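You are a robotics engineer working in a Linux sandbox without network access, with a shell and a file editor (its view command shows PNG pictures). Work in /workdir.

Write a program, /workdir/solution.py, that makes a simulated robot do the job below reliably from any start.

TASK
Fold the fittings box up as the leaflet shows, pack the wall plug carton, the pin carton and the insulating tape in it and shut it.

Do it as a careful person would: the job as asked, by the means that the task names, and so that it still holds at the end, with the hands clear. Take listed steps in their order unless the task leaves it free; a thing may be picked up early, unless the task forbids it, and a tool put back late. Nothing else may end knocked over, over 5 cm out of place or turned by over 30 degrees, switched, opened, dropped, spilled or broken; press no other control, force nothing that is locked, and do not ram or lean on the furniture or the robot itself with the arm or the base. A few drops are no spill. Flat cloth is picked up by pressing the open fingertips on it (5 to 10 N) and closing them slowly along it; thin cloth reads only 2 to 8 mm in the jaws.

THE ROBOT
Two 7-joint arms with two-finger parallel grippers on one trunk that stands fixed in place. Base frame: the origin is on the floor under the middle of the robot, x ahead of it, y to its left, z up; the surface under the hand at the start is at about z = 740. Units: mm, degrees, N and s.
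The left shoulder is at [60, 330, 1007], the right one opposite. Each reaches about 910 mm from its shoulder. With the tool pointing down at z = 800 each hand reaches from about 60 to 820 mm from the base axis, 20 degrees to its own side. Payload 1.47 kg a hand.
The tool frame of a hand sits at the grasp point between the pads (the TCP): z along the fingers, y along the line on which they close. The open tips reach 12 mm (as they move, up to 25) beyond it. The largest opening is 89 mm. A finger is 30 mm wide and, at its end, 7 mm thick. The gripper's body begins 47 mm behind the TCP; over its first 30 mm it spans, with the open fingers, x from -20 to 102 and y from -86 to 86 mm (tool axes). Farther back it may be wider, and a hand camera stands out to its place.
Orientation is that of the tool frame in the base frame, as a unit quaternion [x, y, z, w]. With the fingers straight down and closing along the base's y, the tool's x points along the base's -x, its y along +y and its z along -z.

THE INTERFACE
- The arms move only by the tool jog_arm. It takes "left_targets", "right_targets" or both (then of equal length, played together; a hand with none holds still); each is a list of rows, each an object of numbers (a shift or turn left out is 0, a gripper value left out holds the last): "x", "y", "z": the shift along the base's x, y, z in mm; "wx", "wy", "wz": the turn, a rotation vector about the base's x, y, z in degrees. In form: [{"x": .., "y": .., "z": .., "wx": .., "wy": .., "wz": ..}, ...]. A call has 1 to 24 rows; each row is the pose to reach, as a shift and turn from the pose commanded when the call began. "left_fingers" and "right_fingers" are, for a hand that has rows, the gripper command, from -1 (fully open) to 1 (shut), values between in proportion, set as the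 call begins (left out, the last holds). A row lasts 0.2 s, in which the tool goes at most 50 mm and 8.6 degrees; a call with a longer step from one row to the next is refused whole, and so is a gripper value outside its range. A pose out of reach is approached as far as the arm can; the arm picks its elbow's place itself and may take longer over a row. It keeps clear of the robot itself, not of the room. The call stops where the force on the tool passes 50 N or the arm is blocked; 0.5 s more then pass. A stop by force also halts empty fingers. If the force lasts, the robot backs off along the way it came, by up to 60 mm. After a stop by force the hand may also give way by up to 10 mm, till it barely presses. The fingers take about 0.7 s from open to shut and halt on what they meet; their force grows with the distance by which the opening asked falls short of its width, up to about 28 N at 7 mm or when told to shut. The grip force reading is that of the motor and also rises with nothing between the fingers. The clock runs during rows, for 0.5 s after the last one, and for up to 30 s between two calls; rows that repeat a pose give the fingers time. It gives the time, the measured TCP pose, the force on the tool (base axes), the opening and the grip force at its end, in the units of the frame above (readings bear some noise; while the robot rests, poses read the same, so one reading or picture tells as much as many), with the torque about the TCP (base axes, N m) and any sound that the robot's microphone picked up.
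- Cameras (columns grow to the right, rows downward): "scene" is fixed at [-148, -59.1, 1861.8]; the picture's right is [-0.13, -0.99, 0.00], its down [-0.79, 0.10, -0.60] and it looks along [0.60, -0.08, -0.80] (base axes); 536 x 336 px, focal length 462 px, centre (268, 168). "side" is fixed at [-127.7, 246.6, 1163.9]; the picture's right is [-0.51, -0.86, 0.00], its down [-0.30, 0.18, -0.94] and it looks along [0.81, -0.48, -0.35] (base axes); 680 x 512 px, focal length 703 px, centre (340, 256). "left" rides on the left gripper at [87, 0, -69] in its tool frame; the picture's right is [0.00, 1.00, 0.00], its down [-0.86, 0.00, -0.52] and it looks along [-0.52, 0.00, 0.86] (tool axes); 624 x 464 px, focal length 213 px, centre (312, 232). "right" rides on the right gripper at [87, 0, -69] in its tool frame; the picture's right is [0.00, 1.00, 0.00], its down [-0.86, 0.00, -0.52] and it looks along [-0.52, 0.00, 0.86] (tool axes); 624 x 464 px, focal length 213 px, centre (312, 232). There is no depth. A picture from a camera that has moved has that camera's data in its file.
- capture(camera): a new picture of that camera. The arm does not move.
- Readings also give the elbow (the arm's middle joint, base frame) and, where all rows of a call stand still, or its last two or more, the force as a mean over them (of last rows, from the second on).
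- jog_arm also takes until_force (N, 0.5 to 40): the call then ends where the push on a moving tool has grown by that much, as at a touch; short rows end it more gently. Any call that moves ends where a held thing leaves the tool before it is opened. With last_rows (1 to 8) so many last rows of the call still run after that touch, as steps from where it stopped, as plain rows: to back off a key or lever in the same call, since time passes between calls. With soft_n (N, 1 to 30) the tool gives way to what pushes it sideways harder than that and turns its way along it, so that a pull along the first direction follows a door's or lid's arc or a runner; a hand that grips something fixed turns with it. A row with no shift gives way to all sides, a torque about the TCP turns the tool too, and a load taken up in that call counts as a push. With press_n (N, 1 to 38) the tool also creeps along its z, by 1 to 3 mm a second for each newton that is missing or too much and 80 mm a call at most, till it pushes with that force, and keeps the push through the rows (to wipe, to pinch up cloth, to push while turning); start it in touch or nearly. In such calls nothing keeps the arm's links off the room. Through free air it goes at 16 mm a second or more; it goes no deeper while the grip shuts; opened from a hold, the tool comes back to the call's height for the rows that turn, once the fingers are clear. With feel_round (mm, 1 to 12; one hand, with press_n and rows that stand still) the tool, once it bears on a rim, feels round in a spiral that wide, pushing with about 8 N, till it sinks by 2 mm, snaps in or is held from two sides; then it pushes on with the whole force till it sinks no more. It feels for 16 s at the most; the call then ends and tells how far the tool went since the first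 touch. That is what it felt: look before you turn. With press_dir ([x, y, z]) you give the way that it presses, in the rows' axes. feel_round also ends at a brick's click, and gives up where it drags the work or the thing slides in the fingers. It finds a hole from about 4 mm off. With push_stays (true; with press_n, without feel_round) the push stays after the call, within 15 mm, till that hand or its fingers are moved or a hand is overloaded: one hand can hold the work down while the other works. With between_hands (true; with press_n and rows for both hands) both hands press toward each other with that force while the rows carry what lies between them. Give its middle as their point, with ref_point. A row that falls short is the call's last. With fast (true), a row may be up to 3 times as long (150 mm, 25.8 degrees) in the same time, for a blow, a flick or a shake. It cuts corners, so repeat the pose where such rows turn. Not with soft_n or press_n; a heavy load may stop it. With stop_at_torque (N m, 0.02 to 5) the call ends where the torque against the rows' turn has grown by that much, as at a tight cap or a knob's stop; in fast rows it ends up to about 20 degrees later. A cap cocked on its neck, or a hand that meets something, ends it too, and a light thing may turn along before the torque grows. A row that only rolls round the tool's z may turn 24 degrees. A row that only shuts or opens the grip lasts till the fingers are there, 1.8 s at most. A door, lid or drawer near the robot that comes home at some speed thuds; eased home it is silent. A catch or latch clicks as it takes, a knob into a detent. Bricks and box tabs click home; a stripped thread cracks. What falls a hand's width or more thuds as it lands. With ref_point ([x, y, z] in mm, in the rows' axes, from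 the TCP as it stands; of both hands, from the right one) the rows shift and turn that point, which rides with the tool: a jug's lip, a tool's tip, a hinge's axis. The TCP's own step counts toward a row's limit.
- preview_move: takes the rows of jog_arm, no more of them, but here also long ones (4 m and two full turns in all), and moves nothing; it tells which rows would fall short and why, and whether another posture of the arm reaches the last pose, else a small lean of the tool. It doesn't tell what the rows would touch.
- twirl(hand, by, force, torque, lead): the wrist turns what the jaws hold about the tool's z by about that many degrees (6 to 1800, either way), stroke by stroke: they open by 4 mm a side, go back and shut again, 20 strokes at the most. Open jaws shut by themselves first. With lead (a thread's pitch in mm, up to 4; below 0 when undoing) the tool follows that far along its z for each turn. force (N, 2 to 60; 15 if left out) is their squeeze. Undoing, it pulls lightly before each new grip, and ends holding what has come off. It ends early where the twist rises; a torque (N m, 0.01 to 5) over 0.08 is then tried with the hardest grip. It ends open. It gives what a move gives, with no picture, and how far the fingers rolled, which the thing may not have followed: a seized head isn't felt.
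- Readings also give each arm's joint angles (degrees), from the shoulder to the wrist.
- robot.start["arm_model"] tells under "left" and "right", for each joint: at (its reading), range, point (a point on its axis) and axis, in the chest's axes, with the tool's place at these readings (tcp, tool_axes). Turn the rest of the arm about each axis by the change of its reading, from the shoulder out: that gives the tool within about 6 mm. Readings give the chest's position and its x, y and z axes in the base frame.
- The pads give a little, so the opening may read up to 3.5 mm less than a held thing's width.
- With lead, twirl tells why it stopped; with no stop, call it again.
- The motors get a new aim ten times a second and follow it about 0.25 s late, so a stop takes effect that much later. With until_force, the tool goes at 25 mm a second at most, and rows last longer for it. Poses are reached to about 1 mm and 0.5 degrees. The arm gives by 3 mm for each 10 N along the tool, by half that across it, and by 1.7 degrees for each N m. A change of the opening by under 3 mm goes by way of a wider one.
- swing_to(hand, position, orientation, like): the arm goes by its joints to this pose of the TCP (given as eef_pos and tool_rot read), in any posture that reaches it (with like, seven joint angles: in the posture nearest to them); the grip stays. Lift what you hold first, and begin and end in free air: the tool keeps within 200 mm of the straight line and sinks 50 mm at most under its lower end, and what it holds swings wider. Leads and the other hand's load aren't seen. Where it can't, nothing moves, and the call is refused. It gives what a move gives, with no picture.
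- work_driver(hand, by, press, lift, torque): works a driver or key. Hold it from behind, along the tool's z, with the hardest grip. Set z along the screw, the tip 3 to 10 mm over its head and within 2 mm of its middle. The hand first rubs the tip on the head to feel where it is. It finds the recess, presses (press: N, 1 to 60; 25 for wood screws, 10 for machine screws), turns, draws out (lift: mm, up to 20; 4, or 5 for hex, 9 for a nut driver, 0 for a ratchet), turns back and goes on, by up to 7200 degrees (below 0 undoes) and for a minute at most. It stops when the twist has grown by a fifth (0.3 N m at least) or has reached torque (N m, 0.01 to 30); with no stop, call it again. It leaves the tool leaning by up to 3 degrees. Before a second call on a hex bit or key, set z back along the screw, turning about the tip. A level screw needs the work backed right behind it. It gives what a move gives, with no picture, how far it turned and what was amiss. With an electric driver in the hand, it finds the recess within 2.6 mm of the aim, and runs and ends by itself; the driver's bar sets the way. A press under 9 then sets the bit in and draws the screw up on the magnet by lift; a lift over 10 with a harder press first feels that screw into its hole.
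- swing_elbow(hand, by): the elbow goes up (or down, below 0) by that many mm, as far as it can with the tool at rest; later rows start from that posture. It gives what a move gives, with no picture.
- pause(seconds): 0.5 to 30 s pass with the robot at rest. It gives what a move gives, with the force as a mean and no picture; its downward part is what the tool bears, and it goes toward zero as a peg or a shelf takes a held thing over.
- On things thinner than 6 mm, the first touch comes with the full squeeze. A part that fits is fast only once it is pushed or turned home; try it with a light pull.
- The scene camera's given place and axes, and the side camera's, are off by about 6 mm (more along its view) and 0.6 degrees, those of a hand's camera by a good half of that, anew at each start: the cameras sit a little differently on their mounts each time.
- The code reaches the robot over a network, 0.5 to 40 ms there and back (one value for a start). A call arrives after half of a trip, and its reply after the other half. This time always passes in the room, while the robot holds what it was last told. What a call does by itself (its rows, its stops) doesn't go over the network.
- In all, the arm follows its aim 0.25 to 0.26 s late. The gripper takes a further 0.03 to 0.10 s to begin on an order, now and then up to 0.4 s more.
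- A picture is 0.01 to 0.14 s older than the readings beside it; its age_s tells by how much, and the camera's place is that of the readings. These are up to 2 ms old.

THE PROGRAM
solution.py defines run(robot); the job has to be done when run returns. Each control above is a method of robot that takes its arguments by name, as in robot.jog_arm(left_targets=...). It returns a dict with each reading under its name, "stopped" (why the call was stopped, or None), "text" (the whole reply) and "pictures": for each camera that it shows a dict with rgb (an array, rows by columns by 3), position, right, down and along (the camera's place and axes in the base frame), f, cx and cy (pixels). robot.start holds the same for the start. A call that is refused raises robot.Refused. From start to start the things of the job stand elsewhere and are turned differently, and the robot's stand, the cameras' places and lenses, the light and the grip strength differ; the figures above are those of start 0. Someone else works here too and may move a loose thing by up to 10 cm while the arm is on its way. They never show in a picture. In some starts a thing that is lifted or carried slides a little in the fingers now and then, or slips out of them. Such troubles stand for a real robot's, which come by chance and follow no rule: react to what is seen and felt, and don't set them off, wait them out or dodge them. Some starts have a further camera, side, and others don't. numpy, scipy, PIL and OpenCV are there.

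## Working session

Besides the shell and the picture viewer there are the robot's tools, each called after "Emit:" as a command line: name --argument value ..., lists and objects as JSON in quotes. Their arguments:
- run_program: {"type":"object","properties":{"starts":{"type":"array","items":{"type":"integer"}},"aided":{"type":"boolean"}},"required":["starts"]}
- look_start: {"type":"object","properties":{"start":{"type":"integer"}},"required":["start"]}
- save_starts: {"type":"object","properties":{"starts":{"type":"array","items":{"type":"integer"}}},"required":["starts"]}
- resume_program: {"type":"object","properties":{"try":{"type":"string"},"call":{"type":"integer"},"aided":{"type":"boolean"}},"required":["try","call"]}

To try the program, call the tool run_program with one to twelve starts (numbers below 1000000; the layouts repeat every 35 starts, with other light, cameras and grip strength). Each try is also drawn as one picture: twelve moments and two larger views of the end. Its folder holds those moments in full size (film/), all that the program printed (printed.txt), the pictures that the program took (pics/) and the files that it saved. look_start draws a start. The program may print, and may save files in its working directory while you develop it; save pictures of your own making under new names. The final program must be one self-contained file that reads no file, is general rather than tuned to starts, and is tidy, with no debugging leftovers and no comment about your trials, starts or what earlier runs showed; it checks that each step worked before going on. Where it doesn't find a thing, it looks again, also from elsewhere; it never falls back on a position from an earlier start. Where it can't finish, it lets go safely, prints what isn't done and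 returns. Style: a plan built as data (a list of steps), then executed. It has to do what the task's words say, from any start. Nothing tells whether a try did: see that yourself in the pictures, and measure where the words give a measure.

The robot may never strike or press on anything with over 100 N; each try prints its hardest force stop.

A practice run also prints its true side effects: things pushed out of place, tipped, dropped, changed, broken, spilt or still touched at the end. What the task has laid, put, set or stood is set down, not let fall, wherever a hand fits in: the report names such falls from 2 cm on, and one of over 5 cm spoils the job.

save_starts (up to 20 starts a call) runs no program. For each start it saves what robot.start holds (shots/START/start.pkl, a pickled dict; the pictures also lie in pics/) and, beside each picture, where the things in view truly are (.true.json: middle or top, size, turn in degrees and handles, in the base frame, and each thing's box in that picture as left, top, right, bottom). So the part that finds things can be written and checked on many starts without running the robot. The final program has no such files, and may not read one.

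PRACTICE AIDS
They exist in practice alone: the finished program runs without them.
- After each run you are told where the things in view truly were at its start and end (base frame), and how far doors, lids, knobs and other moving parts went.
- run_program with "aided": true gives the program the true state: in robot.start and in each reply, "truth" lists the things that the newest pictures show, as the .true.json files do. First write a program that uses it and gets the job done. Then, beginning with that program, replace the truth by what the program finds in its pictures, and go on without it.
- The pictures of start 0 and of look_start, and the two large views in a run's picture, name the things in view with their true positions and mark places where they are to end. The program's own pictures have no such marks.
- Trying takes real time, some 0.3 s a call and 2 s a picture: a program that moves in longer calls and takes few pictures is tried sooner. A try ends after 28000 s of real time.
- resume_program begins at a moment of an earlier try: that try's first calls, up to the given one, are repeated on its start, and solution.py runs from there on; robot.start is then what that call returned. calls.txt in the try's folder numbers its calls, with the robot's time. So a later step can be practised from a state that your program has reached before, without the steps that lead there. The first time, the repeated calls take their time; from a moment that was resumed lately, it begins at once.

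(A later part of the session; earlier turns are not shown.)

Emit:
run_program --starts '[0,8,17,26]' --aided true

```text
start 0: the program ran to its end; ended at 556 s after 321 calls; force stops 0; side effects: none; picture: runs/049_start0/film.png
truly, at the start (base frame, mm): fittings box middle [592.0, -220.0, 741.0], turned -60.0 degrees; wall plug carton middle [484.0, 125.0, 749.0], turned -57.0 degrees; fittings box inside top [595.0, -218.0, 742.0], turned -60.0 degrees; pin carton middle [808.0, -272.0, 748.0], turned 60.0 degrees; insulating tape middle [455.0, 21.0, 748.0], turned 78.0 degrees; fittings box front wall middle [528.0, -257.0, 741.0], turned to 0.0 degrees (shut 90.0, open 0.0); fittings box left front ear middle [479.0, -170.0, 741.0], turned to -0.0 degrees (shut 90.0, open 0.0); fittings box right front ear middle [578.0, -342.0, 741.0], turned to -0.0 degrees (shut 90.0, open 0.0); fittings box left outer wall middle [538.0, -127.0, 741.0], turned to -0.0 degrees (shut 90.0, open 0.0); fittings box right outer wall middle [645.0, -313.0, 741.0], turned to -0.0 degrees (shut 90.0, open 0.0); fittings box left wall top middle [524.0, -103.0, 741.0], turned to -0.0 degrees (shut 90.0, open 0.0); fittings box right wall top middle [659.0, -337.0, 741.0], turned to -0.0 degrees (shut 90.0, open 0.0); fittings box left inner wall middle [510.0, -79.0, 741.0], turned to -0.0 degrees (shut 90.0, open 0.0); fittings box back wall middle [656.0, -183.0, 741.0], turned to -0.0 degrees (shut 90.0, open 0.0); fittings box right inner wall middle [673.0, -361.0, 741.0], turned to -0.0 degrees (shut 90.0, open 0.0); fittings box left back ear middle [605.0, -98.0, 741.0], turned to 0.0 degrees (shut 90.0, open 0.0)
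truly, at the end (base frame, mm): fittings box middle [453.0, -108.0, 741.0], turned -68.0 degrees; wall plug carton middle [441.0, -80.0, 751.0], turned -158.0 degrees; fittings box inside top [456.0, -107.0, 742.0], turned -68.0 degrees; pin carton middle [460.0, -139.0, 750.0], turned 22.0 degrees; insulating tape middle [450.0, -83.0, 768.0], turned 133.0 degrees; fittings box right wall top middle [482.0, -181.0, 793.0], turned to 94.1 degrees (shut 90.0, open 0.0); fittings box right front ear middle [455.0, -192.0, 767.0], turned to 89.4 degrees (shut 90.0, open 0.0); fittings box right outer wall middle [483.0, -183.0, 767.0], turned to 89.5 degrees (shut 90.0, open 0.0); fittings box right lid wing middle [478.0, -174.0, 772.0], turned to 96.4 degrees (shut 90.0, open 0.0); fittings box right inner wall middle [481.0, -179.0, 767.0], turned to 85.1 degrees (shut 90.0, open 0.0); fittings box right back ear middle [507.0, -171.0, 765.0], turned to 89.4 degrees (shut 90.0, open 0.0); fittings box front wall middle [406.0, -127.0, 767.0], turned to 86.4 degrees (shut 90.0, open 0.0); fittings box tuck flap middle [409.0, -126.0, 766.0], turned to 88.5 degrees (shut 90.0, open 0.0); fittings box lid middle [452.0, -108.0, 791.0], turned to 91.0 degrees (shut 90.0, open 0.0); fittings box back wall middle [497.0, -90.0, 767.0], turned to 91.5 degrees (shut 90.0, open 0.0); fittings box left wall top middle [423.0, -35.0, 793.0], turned to 92.9 degrees (shut 90.0, open 0.0)
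truly, parts that move: fittings box front wall turns from 90 (shut) to 0 (open) degrees: 0 at the start, -0.6 to 89.7 on the way, 86.4 at the end; fittings box left front ear turns from 90 (shut) to 0 (open) degrees: -0 at the start, -0 to 165.3 on the way, 89.4 at the end; fittings box right front ear turns from 90 (shut) to 0 (open) degrees: -0 at the start, -0 to 161.6 on the way, 89.4 at the end; fittings box left outer wall turns from 90 (shut) to 0 (open) degrees: -0 at the start, -0.1 to 91 on the way, 89.5 at the end; fittings box right outer wall turns from 90 (shut) to 0 (open) degrees: -0 at the start, -1.5 to 90.7 on the way, 89.5 at the end; fittings box left wall top turns from 90 (shut) to 0 (open) degrees: -0 at the start, -0 to 100.8 on the way, 92.9 at the end; fittings box right wall top turns from 90 (shut) to 0 (open) degrees: -0 at the start, -0.1 to 102.7 on the way, 94.1 at the end; fittings box left inner wall turns from 90 (shut) to 0 (open) degrees: -0 at the start, -0 to 106.7 on the way, 86.3 at the end
END BW=92 FW=86 LLG=94? L=91 RLG=96 TF=88 | [-1 -1  1] 0 tilt 0

start 8: the program ran to its end; ended at 566 s after 333 calls; force stops 0; side effects: none; picture: runs/049_start8/film.png
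truly, at the start (base frame, mm): fittings box middle [591.0, -179.0, 741.0], turned -77.0 degrees; wall plug carton middle [586.0, 88.0, 749.0], turned 44.0 degrees; fittings box inside top [595.0, -178.0, 742.0], turned -77.0 degrees; pin carton middle [863.0, -161.0, 750.0], turned -144.0 degrees; insulating tape middle [479.0, 159.0, 748.0], turned 133.0 degrees; fittings box front wall middle [519.0, -195.0, 741.0], turned to 0.0 degrees (shut 90.0, open 0.0); fittings box right front ear middle [542.0, -292.0, 741.0], turned to -0.0 degrees (shut 90.0, open 0.0); box leaflet middle [832.0, 111.0, 873.0], turned -45.0 degrees; fittings box left front ear middle [498.0, -98.0, 741.0], turned to -0.0 degrees (shut 90.0, open 0.0); fittings box left inner wall middle [555.0, -20.0, 741.0], turned to -0.0 degrees (shut 90.0, open 0.0); fittings box right outer wall middle [615.0, -283.0, 741.0], turned to 0.0 degrees (shut 90.0, open 0.0); fittings box right wall top middle [621.0, -311.0, 741.0], turned to -0.0 degrees (shut 90.0, open 0.0); fittings box right inner wall middle [627.0, -338.0, 741.0], turned to -0.0 degrees (shut 90.0, open 0.0); fittings box left wall top middle [562.0, -47.0, 741.0], turned to -0.0 degrees (shut 90.0, open 0.0); fittings box left back ear middle [640.0, -66.0, 741.0], turned to 0.0 degrees (shut 90.0, open 0.0); fittings box left outer wall middle [568.0, -74.0, 741.0], turned to -0.0 degrees (shut 90.0, open 0.0)
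truly, at the end (base frame, mm): fittings box middle [468.0, -79.0, 741.0], turned -73.0 degrees; wall plug carton middle [457.0, -50.0, 751.0], turned 17.0 degrees; fittings box inside top [471.0, -78.0, 742.0], turned -73.0 degrees; pin carton middle [472.0, -111.0, 750.0], turned -163.0 degrees; insulating tape middle [468.0, -62.0, 768.0], turned 132.0 degrees; fittings box right wall top middle [491.0, -155.0, 793.0], turned to 94.3 degrees (shut 90.0, open 0.0); fittings box right front ear middle [463.0, -163.0, 766.0], turned to 89.4 degrees (shut 90.0, open 0.0); fittings box right outer wall middle [491.0, -157.0, 767.0], turned to 89.5 degrees (shut 90.0, open 0.0); fittings box right lid wing middle [488.0, -147.0, 772.0], turned to 95.2 degrees (shut 90.0, open 0.0); fittings box right inner wall middle [490.0, -152.0, 767.0], turned to 84.9 degrees (shut 90.0, open 0.0); fittings box right back ear middle [516.0, -147.0, 765.0], turned to 89.4 degrees (shut 90.0, open 0.0); fittings box front wall middle [420.0, -94.0, 767.0], turned to 86.7 degrees (shut 90.0, open 0.0); fittings box tuck flap middle [423.0, -93.0, 766.0], turned to 88.5 degrees (shut 90.0, open 0.0); fittings box lid middle [467.0, -79.0, 791.0], turned to 91.0 degrees (shut 90.0, open 0.0)
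truly, parts that move: fittings box front wall turns from 90 (shut) to 0 (open) degrees: 0 at the start, -0.7 to 89.6 on the way, 86.7 at the end; fittings box right front ear turns from 90 (shut) to 0 (open) degrees: -0 at the start, -0 to 160.1 on the way, 89.4 at the end; fittings box left front ear turns from 90 (shut) to 0 (open) degrees: -0 at the start, -0 to 163.5 on the way, 89.4 at the end; fittings box left inner wall turns from 90 (shut) to 0 (open) degrees: -0 at the start, -0 to 108.5 on the way, 88.6 at the end; fittings box right outer wall turns from 90 (shut) to 0 (open) degrees: 0 at the start, -1.4 to 90.7 on the way, 89.5 at the end; fittings box right wall top turns from 90 (shut) to 0 (open) degrees: -0 at the start, -0 to 102.9 on the way, 94.3 at the end; fittings box right inner wall turns from 90 (shut) to 0 (open) degrees: -0 at the start, -0 to 107.8 on the way, 84.9 at the end; fittings box left wall top turns from 90 (shut) to 0 (open) degrees: -0 at the start, -0 to 101.1 on the way, 90.6 at the end
END BW=92? FW=87 LLG=94? L=91 RLG=95 TF=88 | [-1 -1  1] 0 tilt 0

start 17: the program ran to its end; ended at 467 s after 296 calls; force stops 0; side effects: none; picture: runs/049_start17/film.png
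truly, at the start (base frame, mm): fittings box middle [566.0, -92.0, 741.0], turned -66.0 degrees; wall plug carton middle [392.0, 85.0, 749.0], turned 133.0 degrees; fittings box inside top [569.0, -90.0, 742.0], turned -66.0 degrees; pin carton middle [823.0, -201.0, 748.0], turned -98.0 degrees; insulating tape middle [548.0, 164.0, 748.0], turned -32.0 degrees; fittings box left inner wall middle [499.0, 57.0, 741.0], turned to -0.0 degrees (shut 90.0, open 0.0); fittings box left wall top middle [510.0, 31.0, 741.0], turned to -0.0 degrees (shut 90.0, open 0.0); fittings box left outer wall middle [522.0, 6.0, 741.0], turned to -0.0 degrees (shut 90.0, open 0.0); fittings box left front ear middle [459.0, -31.0, 741.0], turned to -0.0 degrees (shut 90.0, open 0.0); fittings box left back ear middle [591.0, 28.0, 741.0], turned to 0.0 degrees (shut 90.0, open 0.0); fittings box front wall middle [498.0, -122.0, 741.0], turned to 0.0 degrees (shut 90.0, open 0.0); fittings box left lid wing middle [664.0, 52.0, 741.0], turned to 0.0 degrees (shut 90.0, open 0.0); fittings box right front ear middle [540.0, -212.0, 741.0], turned to -0.0 degrees (shut 90.0, open 0.0); fittings box back wall middle [634.0, -62.0, 741.0], turned to -0.0 degrees (shut 90.0, open 0.0); fittings box right outer wall middle [609.0, -190.0, 741.0], turned to -0.0 degrees (shut 90.0, open 0.0); fittings box right wall top middle [621.0, -216.0, 741.0], turned to -0.0 degrees (shut 90.0, open 0.0)
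truly, at the end (base frame, mm): fittings box middle [487.0, -32.0, 741.0], turned -74.0 degrees; wall plug carton middle [483.0, -2.0, 751.0], turned 16.0 degrees; fittings box inside top [491.0, -31.0, 742.0], turned -74.0 degrees; pin carton middle [735.0, -236.0, 748.0], turned -86.0 degrees; insulating tape middle [617.0, 141.0, 748.0], turned -33.0 degrees; fittings box right lid wing middle [566.0, -105.0, 841.0], turned to 0.3 degrees (shut 90.0, open 0.0); fittings box right wall top middle [509.0, -108.0, 793.0], turned to 94.6 degrees (shut 90.0, open 0.0); fittings box right front ear middle [481.0, -116.0, 766.0], turned to 89.4 degrees (shut 90.0, open 0.0); fittings box left lid wing middle [516.0, 71.0, 841.0], turned to -1.1 degrees (shut 90.0, open 0.0); fittings box right outer wall middle [510.0, -110.0, 767.0], turned to 89.5 degrees (shut 90.0, open 0.0); fittings box right inner wall middle [508.0, -105.0, 767.0], turned to 84.6 degrees (shut 90.0, open 0.0); fittings box right back ear middle [537.0, -100.0, 766.0], turned to 89.4 degrees (shut 90.0, open 0.0); fittings box tuck flap middle [546.0, -16.0, 910.0], turned to 0.3 degrees (shut 90.0, open 0.0); fittings box left wall top middle [466.0, 43.0, 793.0], turned to 94.6 degrees (shut 90.0, open 0.0)
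truly, parts that move: fittings box left inner wall turns from 90 (shut) to 0 (open) degrees: -0 at the start, -0 to 105.9 on the way, 84.6 at the end; fittings box left wall top turns from 90 (shut) to 0 (open) degrees: -0 at the start, -0 to 103.1 on the way, 94.6 at the end; fittings box left outer wall turns from 90 (shut) to 0 (open) degrees: -0 at the start, -0 to 90.6 on the way, 89.5 at the end; fittings box left front ear turns from 90 (shut) to 0 (open) degrees: -0 at the start, -0 to 164.1 on the way, 89.4 at the end; fittings box left back ear turns from 90 (shut) to 0 (open) degrees: 0 at the start, 0 to 160.1 on the way, 89.4 at the end; fittings box front wall turns from 90 (shut) to 0 (open) degrees: 0 at the start, -1.8 to 89.8 on the way, 87.4 at the end; fittings box left lid wing turns from 90 (shut) to 0 (open) degrees: 0 at the start, -1.1 to 0.2 on the way, -1.1 at the end; fittings box right front ear turns from 90 (shut) to 0 (open) degrees: -0 at the start, -0 to 162.9 on the way, 89.4 at the end
FAILED 16 pack the pin carton [296]: the pin carton could not be packed

start 26: the program ran to its end; ended at 580 s after 347 calls; force stops 0; side effects: none; picture: runs/049_start26/film.png
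truly, at the start (base frame, mm): fittings box middle [635.0, -262.0, 741.0], turned -41.0 degrees; wall plug carton middle [618.0, 13.0, 749.0], turned 61.0 degrees; fittings box inside top [638.0, -259.0, 742.0], turned -41.0 degrees; pin carton middle [840.0, -261.0, 748.0], turned -48.0 degrees; insulating tape middle [557.0, -58.0, 748.0], turned 22.0 degrees; fittings box left front ear middle [513.0, -252.0, 741.0], turned to -0.0 degrees (shut 90.0, open 0.0); fittings box front wall middle [587.0, -318.0, 741.0], turned to 0.0 degrees (shut 90.0, open 0.0); fittings box right front ear middle [663.0, -382.0, 741.0], turned to -0.0 degrees (shut 90.0, open 0.0); fittings box left outer wall middle [554.0, -192.0, 741.0], turned to -0.0 degrees (shut 90.0, open 0.0); fittings box left wall top middle [533.0, -174.0, 741.0], turned to -0.0 degrees (shut 90.0, open 0.0); fittings box left inner wall middle [512.0, -156.0, 741.0], turned to -0.0 degrees (shut 90.0, open 0.0); fittings box right outer wall middle [716.0, -332.0, 741.0], turned to -0.0 degrees (shut 90.0, open 0.0); fittings box left back ear middle [608.0, -142.0, 741.0], turned to 0.0 degrees (shut 90.0, open 0.0); fittings box left lid wing middle [664.0, -89.0, 741.0], turned to 0.0 degrees (shut 90.0, open 0.0); fittings box right wall top middle [738.0, -351.0, 741.0], turned to -0.0 degrees (shut 90.0, open 0.0); fittings box back wall middle [684.0, -206.0, 741.0], turned to -0.0 degrees (shut 90.0, open 0.0)
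truly, at the end (base frame, mm): fittings box middle [484.0, -106.0, 741.0], turned -75.0 degrees; wall plug carton middle [472.0, -76.0, 751.0], turned -165.0 degrees; fittings box inside top [488.0, -105.0, 742.0], turned -75.0 degrees; pin carton middle [491.0, -135.0, 750.0], turned 15.0 degrees; insulating tape middle [483.0, -84.0, 768.0], turned -90.0 degrees; fittings box right wall top middle [504.0, -182.0, 793.0], turned to 94.4 degrees (shut 90.0, open 0.0); fittings box right front ear middle [476.0, -189.0, 766.0], turned to 89.4 degrees (shut 90.0, open 0.0); fittings box right outer wall middle [505.0, -184.0, 767.0], turned to 89.5 degrees (shut 90.0, open 0.0); fittings box right lid wing middle [502.0, -175.0, 772.0], turned to 93.1 degrees (shut 90.0, open 0.0); fittings box right inner wall middle [504.0, -179.0, 767.0], turned to 84.8 degrees (shut 90.0, open 0.0); fittings box right back ear middle [530.0, -175.0, 765.0], turned to 89.4 degrees (shut 90.0, open 0.0); fittings box front wall middle [436.0, -119.0, 767.0], turned to 86.8 degrees (shut 90.0, open 0.0); fittings box tuck flap middle [439.0, -118.0, 766.0], turned to 88.5 degrees (shut 90.0, open 0.0); fittings box lid middle [484.0, -106.0, 791.0], turned to 91.0 degrees (shut 90.0, open 0.0); fittings box back wall middle [531.0, -94.0, 767.0], turned to 91.5 degrees (shut 90.0, open 0.0)
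truly, parts that move: fittings box left front ear turns from 90 (shut) to 0 (open) degrees: -0 at the start, -0 to 165.3 on the way, 89.4 at the end; fittings box front wall turns from 90 (shut) to 0 (open) degrees: 0 at the start, -1.3 to 90 on the way, 86.8 at the end; fittings box right front ear turns from 90 (shut) to 0 (open) degrees: -0 at the start, -0 to 162 on the way, 89.4 at the end; fittings box left outer wall turns from 90 (shut) to 0 (open) degrees: -0 at the start, -0.6 to 90.6 on the way, 89.5 at the end; fittings box left wall top turns from 90 (shut) to 0 (open) degrees: -0 at the start, -0.1 to 102.3 on the way, 94.3 at the end; fittings box left inner wall turns from 90 (shut) to 0 (open) degrees: -0 at the start, -0.1 to 107.6 on the way, 84.9 at the end; fittings box right outer wall turns from 90 (shut) to 0 (open) degrees: -0 at the start, -1.9 to 90.7 on the way, 89.5 at the end; fittings box left back ear turns from 90 (shut) to 0 (open) degrees: 0 at the start, 0 to 157.3 on the way, 89.4 at the end
END BW=92 FW=87 LLG=96? L=91 RLG=93 TF=88 | [1 0 1] 1 tilt 0
```

View /workdir/runs/049_start0/film.png

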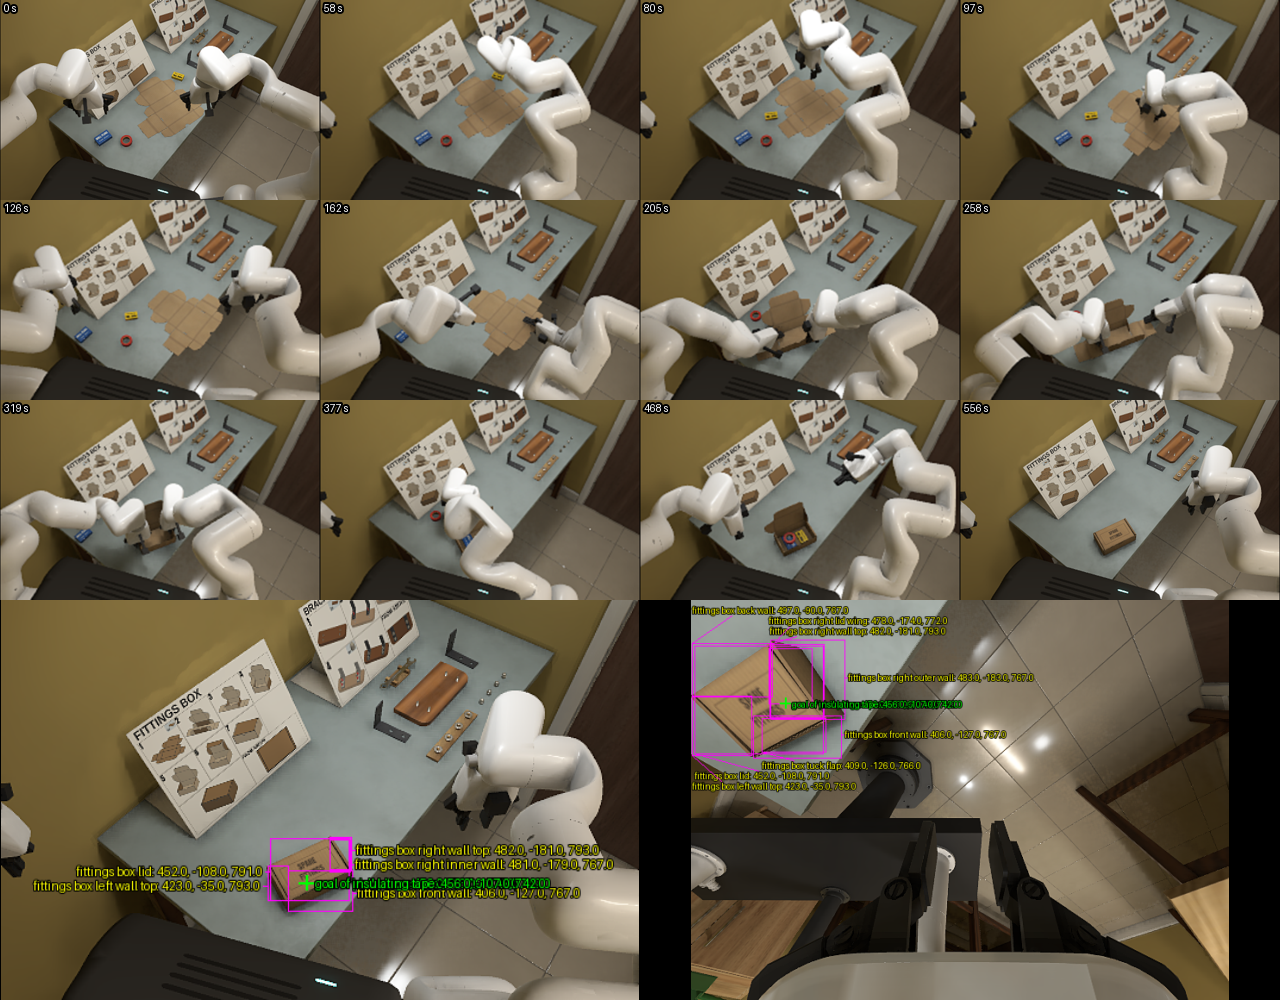

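```bash
cd /workdir; cp w/p4.py w/p4_049.py; cat runs/049_start17/log.txt | cut -c1-200; cat runs/049_start0/log.txt | cut -c1-200
```

```text
== 0 find the box and the things [0] t=0 real=0 
   offsets [0.59, 3.18, 1.46, -0.51, 0.21, 0.24] [1.44, -2.98, -0.3, -0.06, 0.19, 0.1] table [287.6  48.1] -45.4 leaflet [120. 385.] wall [ 1.3 -0.9] -0 z9 t0 pin  [ 1.3 -1.6] 1 z8 t0 insu [ 0.7 -0.6]
== 1 choose where to work [15] t=26 real=23  | [0 1 1] 0 tilt 0
   W [487.6 -49.1] -74 C [487.6 -34.1] -74 edge 300.0
== 2 clear the blank's way [15] t=26 real=39  | [0 1 1] 0 tilt 0
== 3 slide the blank to the edge [15] t=26 real=39  | [0 1 1] 0 tilt 0
   see [19] found 0.90 moved [ 0.1 -1. ] 0.0 fw -0 bw 0 lid 0 :  | [0 2 1] 0 tilt 0
   [22] stopped: stopped in row 4 (right hand): the held thing left the tool; the commanded pose is now the 0.0 65.2
   see [27] found 0.92 moved [ 19.4 -56.8] 10.4 fw -0 bw 0 lid 0 :  | [1 2 1] 1 tilt 0
   see [33] found 0.91 moved [  8.  -17.7] 6.8 fw -0 bw 0 lid 0 :  | [1 2 1] -0 tilt 0
== 4 make room for folding [33] t=60 real=64  | [1 2 1] -0 tilt 0
   take [41] left tilt 0 180 [ 48. 101.] True 43.1 wall [-0.7 -0.4] 0 z9 t0
   set_down [46] [ 45. 360.] True wall [ 0.6 -0.2] 0 z9 t0
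   take [54] left tilt 0 0 [101. 267.] True 50.8 insu [-0.5 -0.6] 0 z8 t0
   set_down [59] [165. 300.] True insu [0.1 0.2] 0 z8 t0
== 5 grip the blank [60] t=110 real=107  | [1 2 1] -0 tilt 0
   see [66] found 0.98 moved [1.1 0.6] 0.1 fw 0 bw 0 lid 0 :  | [0 2 1] -0 tilt 0
== 6 fold the back wall up [71] t=126 real=122 BW=8 | [-1  3 12] -0 tilt 10
   see [83] found 0.97 moved [-1.4 -0.3] -0.1 fw 1 bw 73 lid 0 : BW=73 | [1 0 1] 0 tilt 0
== 7 fold the front wall up [83] t=145 real=151 BW=73 | [1 0 1] 0 tilt 0
== 8 fold the left ears in [87] t=155 real=168 BW=72 FW=90 | [2 0 1] 0 tilt 0
   see [91] found 0.88 moved [ 0.4 -0.2] -0.4 fw 88 bw 72 lid 2 : BW=72 FW=90 | [2 0 1] 1 tilt 0
   see [102] found 0.87 moved [ 0.  -0.6] -0.1 fw 86 bw 75 lid 0 : BW=75 FW=90 LBE=93? LFE=95 | [2 1 1] 1 tilt 0
   folded left back ear True 7.6 0.2 100
   folded left front ear True 8.5 1.4 100
== 9 hold the walls by the left ears [102] t=188 real=217 BW=75 FW=90 LBE=93? LFE=95 | [2 1 1] 1 tilt 0
   posture left [ -59.  -35.  105.  137.   -5.   18. -106.] cost 121
== 10 fold the right ears in [111] t=207 real=243 BW=88 FW=90 LBE=90 LFE=90 L=-7 | [ 2 -6  2] -0 tilt 1
   posture right [ 138.  -33. -142.  100.   27.   75.  147.] cost 138
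   see [116] found 0.89 moved [ 1.2 -6.1] -0.2 fw 88 bw 86 lid -4 : BW=88 FW=90 LBE=90 LFE=90 L=-6 | [1 0 2] -0 tilt 1
   see [126] found 0.87 moved [-0.5 -0.5] -0.1 fw 84 bw 87 lid -5 : BW=88 FW=89 LBE=90 LFE=90 L=-6 RBE=99? RFE=163? | [0 0 2] -0 tilt 1
   folded right back ear True 7.6 -1.2 95
   folded right front ear True 8.6 0.2 100
== 11 roll the right wall [126] t=240 real=281 BW=88 FW=89 LBE=90 LFE=90 L=-6 RBE=99? RFE=163? | [0 0 2] -0 tilt 1
   posture right [ 19.  35. -41. 103.  60.  95. 122.] cost 178
   see [131] found 0.86 moved [0.2 0.1] 0.1 fw 86 bw 87 lid -5 : BW=87 FW=89 LBE=90 LFE=90 L=-6 RBE=99 RFE=163? | [1 0 2] -0 tilt 1
   [147] heard: click
== 12 hold the right wall [148] t=266 real=318 BW=87? FW=89? LBE=90 LFE=90 L=-6? RBE=90 RFE=89 RIW=84 ROW=90 RWT=96 | [1 1 1] 1 tilt 0
== 13 roll the left wall [153] t=272 real=325 BW=87 FW=88 LBE=90? LFE=90? RBE=89 RFE=89 RIW=85 ROW=90 RWT=96 | [0 2 1] -0 tilt 0
   see [158] found 0.80 moved [0.1 1.5] -0.5 fw 87 bw 88 lid -2 : BW=87 FW=88 LBE=90? LFE=90? RBE=89 RFE=89 RIW=85 ROW=90 RWT=96 | [0 1 1] 0 tilt 0
   [174] heard: click
== 14 set the tray down [175] t=296 real=353 BW=87? FW=88? | [0 0 1] 0 tilt 0
   see [182] found 0.85 moved [0.2 0.6] -0.2 fw 87 bw 86 lid 0 : BW=87? FW=88? | [0 0 1] 0 tilt 0
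== 15 pack the wall plug carton [182] t=302 real=360 BW=87? FW=88? | [0 0 1] 0 tilt 0
   take [190] left tilt 10 180 [ 45. 360.] True 43.0 wall [ 0.1 -0.5] -0 z9 t0
   see [194] found 0.70 moved [-1.4  0.2] 0.1 fw 86 bw 86 lid -0 : BW=87 FW=88 | [1 0 1] 0 tilt 0
   set_down [199] [174. 103.] True wall [ 0.1 -1.9] -0 z11 t0
   see [202] found 0.97 moved [-0.3 -0.8] -0.0 fw 86 bw 87 lid 0 : BW=87 FW=87 | [-1  0  1] 0 tilt 0
== 16 pack the pin carton [203] t=341 real=387 BW=87 FW=87 | [-1  0  1] 0 tilt 0
   find pin carton
   found pin  [-0.6 -0. ] -2 z8 t0
   take [217] right tilt 42 -90 [555. 206.] False 0.2 pin  [-0.6 -0. ] -2 z8 t0
   take [224] right tilt 55 -90 [608. 231.] True 59.8 pin  [ 1.4 -0.4] -0 z8 t0
   [225] stopped: stopped in row 12 (right hand): the held thing left the tool; the commanded pose is now th 60.1 0.0
   find pin carton
   found pin  [-1.6 -2. ] -1 z8 t0
   find pin carton
   found pin  [-0.5 -0.1] -1 z8 t0
   take [246] right tilt 25 -90 [517. 116.] False 0.0 pin  [-0.5 -0.1] -1 z8 t0
   find pin carton
   found pin  [-0.5 -0.6] -1 z8 t0
   take [256] right tilt 25 -90 [516. 119.] False 0.0 pin  [-0.5 -0.6] -1 z8 t0
   find pin carton
   found pin  [-0.5 -0.6] -0 z8 t0
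   take [266] right tilt 25 -90 [516. 118.] False 0.0 pin  [-0.5 -0.6] -0 z8 t0
   find pin carton
   found pin  [-0.3 -0.3] -0 z8 t0
   take [276] right tilt 25 -90 [516. 118.] False 0.3 pin  [-0.3 -0.3] -0 z8 t0
   find pin carton
   found pin  [-0.6 -0.1] -0 z8 t0
   take [286] right tilt 25 -90 [516. 119.] False 0.0 pin  [-0.6 -0.1] -0 z8 t0
   find pin carton
   found pin  [-0.9 -0. ] -1 z8 t0
   take [296] right tilt 25 -90 [516. 119.] False 0.0 pin  [-0.9 -0. ] -1 z8 t0
FAILED the pin carton could not be packed [ -8 -27  -4 132  -2  75 -12] [ -8 -28  -5 132  -2  75 -12] BW=87? FW=87? | [-1  0  1] 0 tilt 0
== 0 find the box and the things [0] t=0 real=0 
   offsets [-1.24, 1.32, 4.84, -0.48, -0.26, -0.12] [-1.6, 0.12, 4.06, 0.05, -0.11, 0.0] table [213.6 -17.9] -45.25 leaflet [135. 375.] wall [ 0.5 -0.3] -0 z9 t0 pin  [ 1.3 -0.8] 5 z8 t0 insu [0.6 0.5
== 1 choose where to work [15] t=26 real=19  | [ 1 -1  1] 0 tilt 0
   W [ 457.4 -109.4] -74 C [ 442.4 -109.4] -70 edge 420.0
== 2 clear the blank's way [15] t=26 real=60  | [ 1 -1  1] 0 tilt 0
   take [22] right tilt 42 -90 [600. 244.] True 60.1 pin  [-1.5 -0.6] -0 z9 t0
   set_down [27] [255. 270.] True pin  [-2.2  0. ] 0 z8 t0
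== 3 slide the blank to the edge [28] t=76 real=94  | [ 1 -1  1] 0 tilt 0
   see [32] found 0.93 moved [0.2 0.3] 0.0 fw -0 bw 0 lid 0 :  | [ 0 -1  1] 0 tilt 0
   [36] stopped: stopped in row 3 (right hand): the held thing left the tool; the commanded pose is now the 0.0 65.9
   see [40] found 0.94 moved [ 20.4 -59.8] 8.0 fw 0 bw 0 lid 0 :  | [0 0 1] 0 tilt 0
   [43] stopped: stopped in row 4 (right hand): the held thing left the tool; the commanded pose is now the 0.0 66.5
   [46] stopped: stopped in row 3 (right hand): the held thing left the tool; the commanded pose is now the 0.0 66.0
   see [50] found 0.94 moved [ 10.6 -46.7] 6.7 fw -0 bw 0 lid 0 :  | [ 0 -1  1] 0 tilt 0
== 4 make room for folding [50] t=101 real=122  | [ 0 -1  1] 0 tilt 0
   take [58] left tilt 0 0 [ 89. 293.] True 43.2 wall [0.8 0.3] 1 z9 t0
   set_down [63] [ 45. 375.] True wall [0.6 0.1] 0 z9 t0
   take [71] left tilt 0 150 [142. 200.] True 51.1 insu [-0.2 -0.7] 0 z9 t0
   set_down [76] [210. 330.] True insu [-0.2  0.2] 0 z8 t0
== 5 grip the blank [77] t=151 real=165  | [ 0 -1  1] 0 tilt 0
   see [83] found 0.99 moved [-0.2 -0.8] 0.0 fw 0 bw 0 lid 0 :  | [0 0 1] 0 tilt 0
== 6 fold the back wall up [88] t=165 real=177 BW=8 | [ 0  2 12] 0 tilt 11
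   see [100] found 0.96 moved [-0.9 -0.7] 0.3 fw -0 bw 72 lid 1 : BW=73 | [0 1 1] -0 tilt 0
== 7 fold the front wall up [100] t=184 real=199 BW=73 | [0 1 1] -0 tilt 0
== 8 fold the left ears in [104] t=193 real=213 BW=72 FW=90 | [0 1 1] 0 tilt 0
   see [108] found 0.85 moved [-1.   1.2] 0.4 fw 88 bw 72 lid 1 : BW=72 FW=90 | [1 0 1] -0 tilt 0
   see [119] found 0.82 moved [-0.2  0.6] -0.2 fw 85 bw 77 lid 2 : BW=77 FW=90 LBE=94? LFE=96 | [0 0 1] -0 tilt 0
   folded left back ear True 7.6 0.0 95
   folded left front ear True 8.5 1.8 100
== 9 hold the walls by the left ears [119] t=225 real=255 BW=77 FW=90 LBE=94? LFE=96 | [0 0 1] -0 tilt 0
   posture left [ -55.  -41.  108.  129.    5.   26. -107.] cost 83
== 10 fold the right ears in [128] t=242 real=277 BW=88 FW=89 LBE=90 LFE=90 L=-7 | [ 1 -8  2] -0 tilt 1
   see [133] found 0.88 moved [ 0.3 -8.1] 0.0 fw 91 bw 85 lid -3 : BW=88 FW=89 LBE=90 LFE=90 L=-7 | [1 0 2] -0 tilt 1
   see [143] found 0.86 moved [-0.5  0. ] -0.1 fw 89 bw 85 lid -4 : BW=88 FW=89 LBE=90 LFE=90 L=-6 RBE=100? RFE=93? | [1 0 2] -0 tilt 1
   folded right back ear True 8.0 -0.7 100
   folded right front ear True 8.5 0.0 95
== 11 roll the right wall [143] t=271 real=311 BW=88 FW=89 LBE=90 LFE=90 L=-6 RBE=100? RFE=93? | [1 0 2] -0 tilt 1
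   see [148] found 0.77 moved [-0.4  0.4] 0.0 fw 86 bw 85 lid -4 : BW=88 FW=89 LBE=90 LFE=90 L=-6 RBE=100? RFE=93? | [ 2 -1  2] -0 tilt 1
   [164] heard: click
== 12 hold the right wall [165] t=293 real=343 BW=87? FW=88? LBE=90 LFE=90 L=-6? RBE=90 RFE=89 RIW=84 ROW=90 RWT=96 | [2 0 1] -0 tilt 0
== 13 roll the left wall [170] t=299 real=350 BW=86 FW=88 LBE=91? LFE=91? RBE=89 RFE=89 RIW=85 ROW=90 RWT=96 | [0 0 1] -0 tilt 0
   see [175] found 0.71 moved [0.3 0.8] -0.1 fw 84 bw 87 lid -3 : BW=86 FW=88 LBE=91? LFE=91? RBE=89 RFE=89 RIW=85 ROW=90 RWT=96 | [-1 -1  1] -0 tilt 0
   [191] heard: click
== 14 set the tray down [192] t=323 real=378 BW=86? FW=88? | [0 0 1] -0 tilt 0
   see [199] found 0.83 moved [ 0.  -0.8] 0.4 fw 85 bw 86 lid -0 : BW=86? FW=87? | [ 0 -1  1] -0 tilt 0
== 15 pack the wall plug carton [199] t=329 real=384 BW=86? FW=87? | [ 0 -1  1] -0 tilt 0
   take [207] left tilt 10 180 [ 45. 375.] True 43.2 wall [ 0.5 -0.2] 0 z9 t0
   see [211] found 0.58 moved [-1.8 -1. ] 0.0 fw 86 bw 86 lid 0 : BW=86 FW=87 | [2 0 1] -0 tilt 0
   set_down [216] [199. 112.] True wall [-1.2 -0.1] 0 z11 t0
   see [219] found 0.93 moved [1.9 0.4] 0.1 fw 86 bw 85 lid 0 : BW=86 FW=87 | [0 1 1] -0 tilt 0
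== 16 pack the pin carton [220] t=366 real=410 BW=86 FW=87 | [0 1 1] -0 tilt 0
   take [228] right tilt 10 180 [255. 270.] True 36.2 pin  [0.3 0.8] -0 z9 t0
   see [232] found 0.92 moved [0.7 1.1] -0.1 fw 86 bw 83 lid 0 : BW=86 FW=87 | [0 0 1] -0 tilt 0
   set_down [237] [256.  87.] True pin  [3.  0.7] -1 z10 t0
   see [240] found 0.94 moved [-0.4  1.2] 0.2 fw 87 bw 86 lid -0 : BW=86 FW=87 | [ 0 -1  1] -0 tilt 0
== 17 pack the insulating tape [241] t=401 real=435 BW=86 FW=87 | [ 0 -1  1] -0 tilt 0
   take [249] left tilt 10 90 [210. 330.] True 51.1 insu [-0.7  0.7] 0 z9 t0
   see [252] found 0.60 moved [-1.3 -1.6] 0.1 fw 86 bw 87 lid 0 : BW=86 FW=87 | [2 1 1] -1 tilt 0
   set_down [257] [209. 116.] True insu [-1.  -1.6] 0 z28 t0
   see [260] found 0.92 moved [ 1.5 -0. ] -0.1 fw 87 bw 85 lid -0 : BW=86 FW=87 | [0 1 1] -0 tilt 0
== 18 fold the right wing in [261] t=432 real=458 BW=86 FW=87 | [0 1 1] -0 tilt 0
   see [268] found 0.85 moved [-0.3  1.1] 0.4 fw 88 bw 86 lid -1 : BW=86 FW=87? | [1 0 1] -1 tilt 0
   see [277] found 0.81 moved [0.6 3. ] 1.0 fw 87 bw 87 lid 2 : BW=86 FW=87? L=3 RLG=96 | [1 0 1] -1 tilt 0
   folded right wing True 5.6 1.2 100
== 19 fold the left wing in [280] t=468 real=497 BW=86? FW=87? RLG=96 | [1 0 1] -1 tilt 0
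   see [287] found 0.83 moved [0.3 0.4] -0.4 fw 87 bw 86 lid 1 : BW=86 FW=87? RLG=96 | [ 1 -1  1] -1 tilt 0
   see [296] found 0.88 moved [0.4 4.7] 0.4 fw 88 bw 86 lid 3 : BW=86 FW=87? LLG=94 L=4 RLG=96 | [ 0 -1  1] -1 tilt 0
   folded left wing True 6.8 2.3 90
== 20 fold the tuck [296] t=500 real=530 BW=86 FW=87? LLG=94 L=4 RLG=96 | [ 0 -1  1] -1 tilt 0
== 21 shut the lid [307] t=525 real=562 BW=86 FW=87? LLG=94 RLG=96 TF=61 | [ 2 -2  1] 0 tilt 0
   see [318] found 0.87 moved [2. 3.] 0.0 fw 91 bw 90 lid 88 : BW=92 FW=86? LLG=94 L=91 RLG=96 TF=88? | [-1 -1  1] 0 tilt 0
   folded lid True 8.0 5.6 95
== 22 take the hands away [318] t=547 real=582 BW=92 FW=86? LLG=94 L=91 RLG=96 TF=88? | [-1 -1  1] 0 tilt 0
END BW=92 FW=86 LLG=94? L=91 RLG=96 TF=88 | [-1 -1  1] 0 tilt 0 real=587
```

```bash
cd /workdir; cat w/vw.py; cat w/t4.py | head -30; ls runs/049_start17/ | grep view | tr '\n' ' '; sed -n '/^20[3-9] /,/^24[7] /p' runs/049_start17/full.txt | cut -c1-60,100-260 | head -50
```

```text
# offline access to the views of a dev run
import sys,glob,pickle,os
exec(open('/workdir/w/t1.py').read().split("if __name__")[0])
def views(run):
    d=glob.glob(f'/workdir/runs/{run}_*')[0]; fs=sorted(glob.glob(d+'/view_*.pkl')); out=[]
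    import json
    pics=[(f,json.load(open(f))) for f in sorted(glob.glob(d+'/pics/*t.json'))]
    for f in fs:
        s=pickle.load(open(f,'rb')); s['n']=int(f.split('view_')[1][:3])
        m=[p for p,j in pics if p.endswith(s['hand']+'.json') and np.linalg.norm(np.array(j['position'])-s['pic']['position'])<.3]
        k=sum(1 for o in out if o['hand']==s['hand'] and np.linalg.norm(o['pic']['position']-s['pic']['position'])<.3)
        if m: s['file']=m[min(k,len(m)-1)][:-4]+'png'; out.append(s)
    return out
def mkview(s):
    s['rgb']=cv2.imread(s['file'])[...,::-1].copy(); return View(s['hand'],dict(s['pic'],rgb=s['rgb']),s['bulk'],s['offsets'],s['tints'])
def mkbox(s): return s['box'] and Box(Pose(*s['box'][:2]),s['box'][2])
def sheet(ims,w=520):
    ims=[cv2.resize(i,(w,w*464//624),interpolation=cv2.INTER_AREA) for i in ims]; n=2 if len(ims) in(2,4) else min(3,len(ims))
    while len(ims)%n: ims.append(ims[0]*0)
    cv2.imwrite('/workdir/w/a.png',np.vstack([np.hstack(ims[i:i+n]) for i in range(0,len(ims),n)])[...,::-1])
if __name__=='__main__':
    V=views(sys.argv[1])
    if len(sys.argv)<3: print(*[f"{s['n']}{s['hand'][0]}" for s in V]); sys.exit()
    ims=[]
    for s in V:
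        if str(s['n']) in sys.argv[2].split(','):
            v=mkview(s); th=[(t,v.thing(t,TOP,lambda p:True)[1]) for t in THINGS.values()]
            im=draw(v,s['rgb'],mkbox(s),th); cv2.putText(im,f"{s['n']}{s['hand'][0]}",(5,20),0,.7,(255,255,0),2); ims.append(im)
    sheet(ims)
exec(open('/workdir/w/vw.py').read().split("if __name__=='__main__':\n    V=views")[0])
def views2(d):
    g=glob.glob
    glob.glob=lambda p:[f'/workdir/runs/{d}'] if p.endswith('_*') else g(p)
    try: return views('x')
    finally: glob.glob=g
if __name__=='__main__':
  for d,n in (('042_start27',88),('045_start11',71),('045_start0',82)):
    s=[s for s in views2(d) if s['n']==n][0]; v=mkview(s); b=mkbox(s)
    print(d,[round(v.support(b.pose,Box(b.pose,b.folds|{'back':a}).rims())) for a in range(0,101,10)])
view_000_left.pkl view_000_right.pkl view_004_right.pkl view_007_right.pkl view_011_left.pkl view_014_left.pkl view_019_right.pkl view_027_right.pkl view_033_right.pkl view_038_left.pkl view_051_left.pkl view_066_left.pkl view_081_left.pkl view_083_left.pkl view_090_left.pkl view_091_right.pkl view_101_left.pkl view_102_right.pkl view_115_left.pkl view_116_right.pkl view_125_left.pkl view_126_right.pkl view_130_left.pkl view_131_right.pkl view_157_left.pkl view_158_right.pkl view_181_left.pkl view_182_right.pkl view_187_left.pkl view_194_left.pkl view_202_left.pkl view_208_right.pkl view_216_right.pkl view_221_right.pkl view_232_right.pkl view_235_right.pkl view_240_right.pkl view_245_right.pkl view_250_right.pkl view_255_right.pkl view_260_right.pkl view_265_right.pkl view_270_right.pkl view_275_right.pkl view_280_right.pkl view_285_right.pkl view_290_right.pkl view_295_right.pkl 203 jog_arm 341 BW=87 FW=87 | [-1  0  1] 0 tilt 0 l: [410. 115   13  139    4   56 -145] r: [ 390. -410.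 1030.] F[ 0. -0.  1.] w18.5 [ -7 -27  -5 132  -2  75 -11]
204 swing_to 344 BW=87? FW=87? | [-1  0  1] 0 tilt 0 l: [ 39-8 -27  -5 132  -2  75 -12] r: [ 390. -410. 1030.] F[ 0. -1. -0.] w18.5 [ -7 -27  -5 132  -2  75 -11]
205 swing_to 349 BW=87 FW=87? | [-1  0  1] 0 tilt 0 l: [ 3908 -27  -4 132  -2  75 -12] r: [ 766. -195.  971.] F[0. 0. 0.] w18.5 [ 14  27  -4  96 -35  20  48]
206 jog_arm 350 BW=87 FW=87? | [-1  0  1] 0 tilt 0 l: [ 390. -27  -4 132  -2  75 -12] r: [ 766. -195.  861.] F[-0. -0.  1.] w84.6 [ 21  38 -14  98 -42   7  60]
207 pause 351 BW=87 FW=87? | [-1  0  1] 0 tilt 0 l: [ 390.  27  -4 132  -2  75 -12] r: [ 766. -196.  862.] F[0. 0. 0.] w84.6 [ 21  38 -14  98 -42   7  60]
209 jog_arm 352 BW=87 FW=87? | [-1  0  1] 0 tilt 0 l: [ 390. -27  -4 132  -2  75 -12] r: [ 804. -198.  801.] F[0. 0. 0.] w84.6 [ 20  51 -14  86 -40   6  61]
210 jog_arm 354 BW=87 FW=87? | [-1  0  1] 0 tilt 0 l: [ 390. -27  -4 132  -2  75 -12] r: [ 804. -197.  768.] F[-1. -0.  1.] w84.6 [ 21  56 -17  84 -40   3  64]
211 jog_arm 356 BW=87 FW=87? | [-1  0  1] 0 tilt 0 l: [ 390.7  -4 132  -2  75 -12] r: [ 805. -197.  768.] F[ 0. -0.  1.] w0.0 [ 22  56 -18  84 -40   2  64]
212 jog_arm 356 BW=87 FW=87? | [-1  0  1] 0 tilt 0 l: [ 390. -27  -4 132  -2  75 -12] r: [ 805. -196.  769.] F[ 0. -0.  3.] w8.0 [ 22  56 -18  84 -40   2  64]
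213 jog_arm 358 BW=87? FW=87? | [-1  0  1] 0 tilt 0 l: [ 3908 -27  -4 132  -2  75 -12] r: [ 804. -197.  978.] F[ 0.  0. -1.] w8.0 [ 13  34  -2  85 -31  24  44]
214 swing_to 360 BW=87 FW=87? | [-1  0  1] 0 tilt 0 l: [ 39027  -4 132  -2  75 -12] r: [ 664. -227.  993.] F[ 0. -0.  0.] w8.0 [  6   8   4 117  -1  23   1]
215 jog_arm 361 BW=87 FW=87? | [-1  0  1] 0 tilt 0 l: [ 390.7  -4 132  -2  75 -12] r: [ 664. -227.  993.] F[ 0.  0. -0.] w0.2 [  6   8   4 117  -1  23   1]
217 swing_to 363 BW=87? FW=87? | [-1  0  1] 0 tilt 0 l: [ 39-8 -27  -4 132  -2  75 -12] r: [ 390. -410. 1030.] F[-1.  0.  0.] w0.2 [ -8 -27  -5 132  -2  75 -11]
218 swing_to 368 BW=87? FW=87? | [-1  0  1] 0 tilt 0 l: [ 39-8 -27  -4 132  -2  75 -12] r: [ 807. -221.  960.] F[ 0. -0.  0.] w0.2 [ 24  36 -24  95 -43  -5  58]
219 jog_arm 370 BW=87? FW=87? | [-1  0  1] 0 tilt 0 l: [ 3908 -27  -4 132  -2  75 -12] r: [ 806. -221.  850.] F[-0.  0. -0.] w83.6 [ 34  53 -40  95 -34 -19  64]
220 pause 371 BW=87? FW=87? | [-1  0  1] 0 tilt 0 l: [ 390. -27  -4 132  -2  75 -12] r: [ 806. -221.  850.] F[ 0.  0. -0.] w83.6 [ 34  53 -40  94 -34 -19  64]
222 jog_arm 372 BW=87? FW=87? | [-1  0  1] 0 tilt 0 l: [ 3908 -27  -4 132  -2  75 -12] r: [ 857. -221.  800.] F[-0. -0. -0.] w83.6 [ 23  65 -30  75 -35 -14  61]
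223 jog_arm 374 BW=87? FW=87? | [-1  0  1] 0 tilt 0 l: [ 3908 -27  -4 132  -2  75 -12] r: [ 857. -221.  766.] F[-0.  0.  0.] w83.6 [ 24  71 -33  72 -31 -16  62]
224 jog_arm 375 BW=87? FW=87? | [-1  0  1] 0 tilt 0 l: [ 3908 -27  -4 132  -2  75 -12] r: [ 856. -222.  766.] F[-0. -0.  0.] w59.8 [ 24  71 -33  73 -31 -16  62]
225 jog_arm 379 BW=87 FW=87 | [-1  0  1] 0 tilt 0 l: [ 390. -27  -4 132  -2  75 -12] r: [ 633. -241.  801.] F[0. 0. 0.] w0.0 [ 63  57 -59 136 -17 -47  60]
226 pause 380 BW=87 FW=87 | [-1  0  1] 0 tilt 0 l: [ 390.  47  -4 132  -2  75 -12] r: [ 633. -241.  801.] F[-0. -0.  0.] w0.0 [ 63  57 -59 136 -17 -47  60]
227 jog_arm 380 BW=87 FW=87 | [-1  0  1] 0 tilt 0 l: [ 390. -27  -4 132  -2  75 -12] r: [ 633. -240.  800.] F[1. 1. 0.] w0.0 [ 63  57 -59 136 -17 -47  60]
228 jog_arm 382 BW=87 FW=87 | [-1  0  1] 0 tilt 0 l: [ 390. -27  -4 132  -2  75 -12] r: [ 633. -240.  800.] F[-0. -0.  0.] w8.2 [ 63  57 -59 136 -17 -47  60]
229 jog_arm 383 BW=87 FW=87 | [-1  0  1] 0 tilt 0 l: [ 390. -27  -4 132  -2  75 -12] r: [ 633. -240.  980.] F[-1. -0. -1.] w8.2 [ 86  21 -86 138 -35 -20  51]
230 swing_to 386 BW=87 FW=87? | [-1  0  1] 0 tilt 0 l: [ 3908 -27  -4 132  -2  75 -12] r: [ 698. -246.  978.] F[ 0. -0. -0.] w8.2 [ 25  14 -18 116  13  14 -10]
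231 jog_arm 386 BW=87 FW=87? | [-1  0  1] 0 tilt 0 l: [ 390. -27  -4 132  -2  75 -12] r: [ 698. -246.  977.] F[-0. -0.  0.] w0.2 [ 25  14 -18 116  13  14 -10]
233 swing_to 388 BW=87 FW=87 | [-1  0  1] 0 tilt 0 l: [ 390. -27  -4 132  -2  75 -12] r: [ 457.  -54. 1038.] F[-0. -0.  0.] w0.2 [ 40  -5  -4 113  -1  65   0]
234 jog_arm 389 BW=87 FW=87 | [-1  0  1] 0 tilt 0 l: [ 390.   -4 132  -2  75 -12] r: [ 457.  -54. 1038.] F[ 0. -0. -0.] w0.2 [ 40  -5  -4 112   0  65   0]
236 swing_to 391 BW=87? FW=87? | [-1  0  1] 0 tilt 0 l: [ 39-8 -27  -4 132  -2  75 -12] r: [ 390. -410. 1030.] F[ 0. -0.  0.] w0.2 [ -8 -28  -5 133  -2  75 -12]
237 swing_to 395 BW=87 FW=87? | [-1  0  1] 0 tilt 0 l: [ 39027  -5 132  -2  75 -12] r: [ 696. -239.  982.] F[-1.  1.  0.] w0.2 [  9  16   0 102  -4  37   8]
238 jog_arm 396 BW=87 FW=87? | [-1  0  1] 0 tilt 0 l: [ 390. -27  -4 132  -2  75 -12] r: [ 697. -239.  872.] F[-0.  0. -0.] w83.8 [  9  25  -1 109  -5  20  10]
239 pause 397 BW=87 FW=87? | [-1  0  1] 0 tilt 0 l: [ 390.  27  -4 132  -2  75 -12] r: [ 697. -239.  872.] F[-0.  0. -0.] w83.8 [  9  25  -1 110  -5  20  10]
241 jog_arm 398 BW=87 FW=87? | [-1  0  1] 0 tilt 0 l: [ 390. -27  -4 132  -2  75 -12] r: [ 697. -239.  872.] F[ 0. -0. -0.] w88.9 [  9  25  -1 110  -5  20  10]
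242 jog_arm 399 BW=87 FW=87? | [-1  0  1] 0 tilt 0 l: [ 390. -27  -4 132  -2  75 -12] r: [ 697. -240.  980.] F[0. 0. 0.] w88.9 [  8  17   0 103  -4  36   8]
243 swing_to 400 BW=87 FW=87 | [-1  0  1] 0 tilt 0 l: [ 390. -27  -4 132  -2  75 -12] r: [ 618. -254. 1016.] F[-0.  2. -1.] w88.9 [  7   1   1 116   0  40   0]
244 jog_arm 402 BW=87 FW=87 | [-1  0  1] 0 tilt 0 l: [ 390. -27  -4 132  -2  75 -12] r: [ 617. -254. 1016.] F[-0.  0.  0.] w0.0 [  7   1   1 116   0  40   0]
246 swing_to 404 BW=87? FW=87? | [-1  0  1] 0 tilt 0 l: [ 39-8 -27  -4 132  -2  75 -12] r: [ 390. -410. 1030.] F[ 0. -0. -0.] w0.0 [ -8 -27  -5 132  -2  75 -12]
247 swing_to 407 BW=87 FW=87? | [-1  0  1] 0 tilt 0 l: [ 3908 -27  -5 132  -2  75 -12] r: [ 698. -238.  981.] F[-1.  0. -1.] w0.0 [  8  17   0 102  -4  37   9]
```

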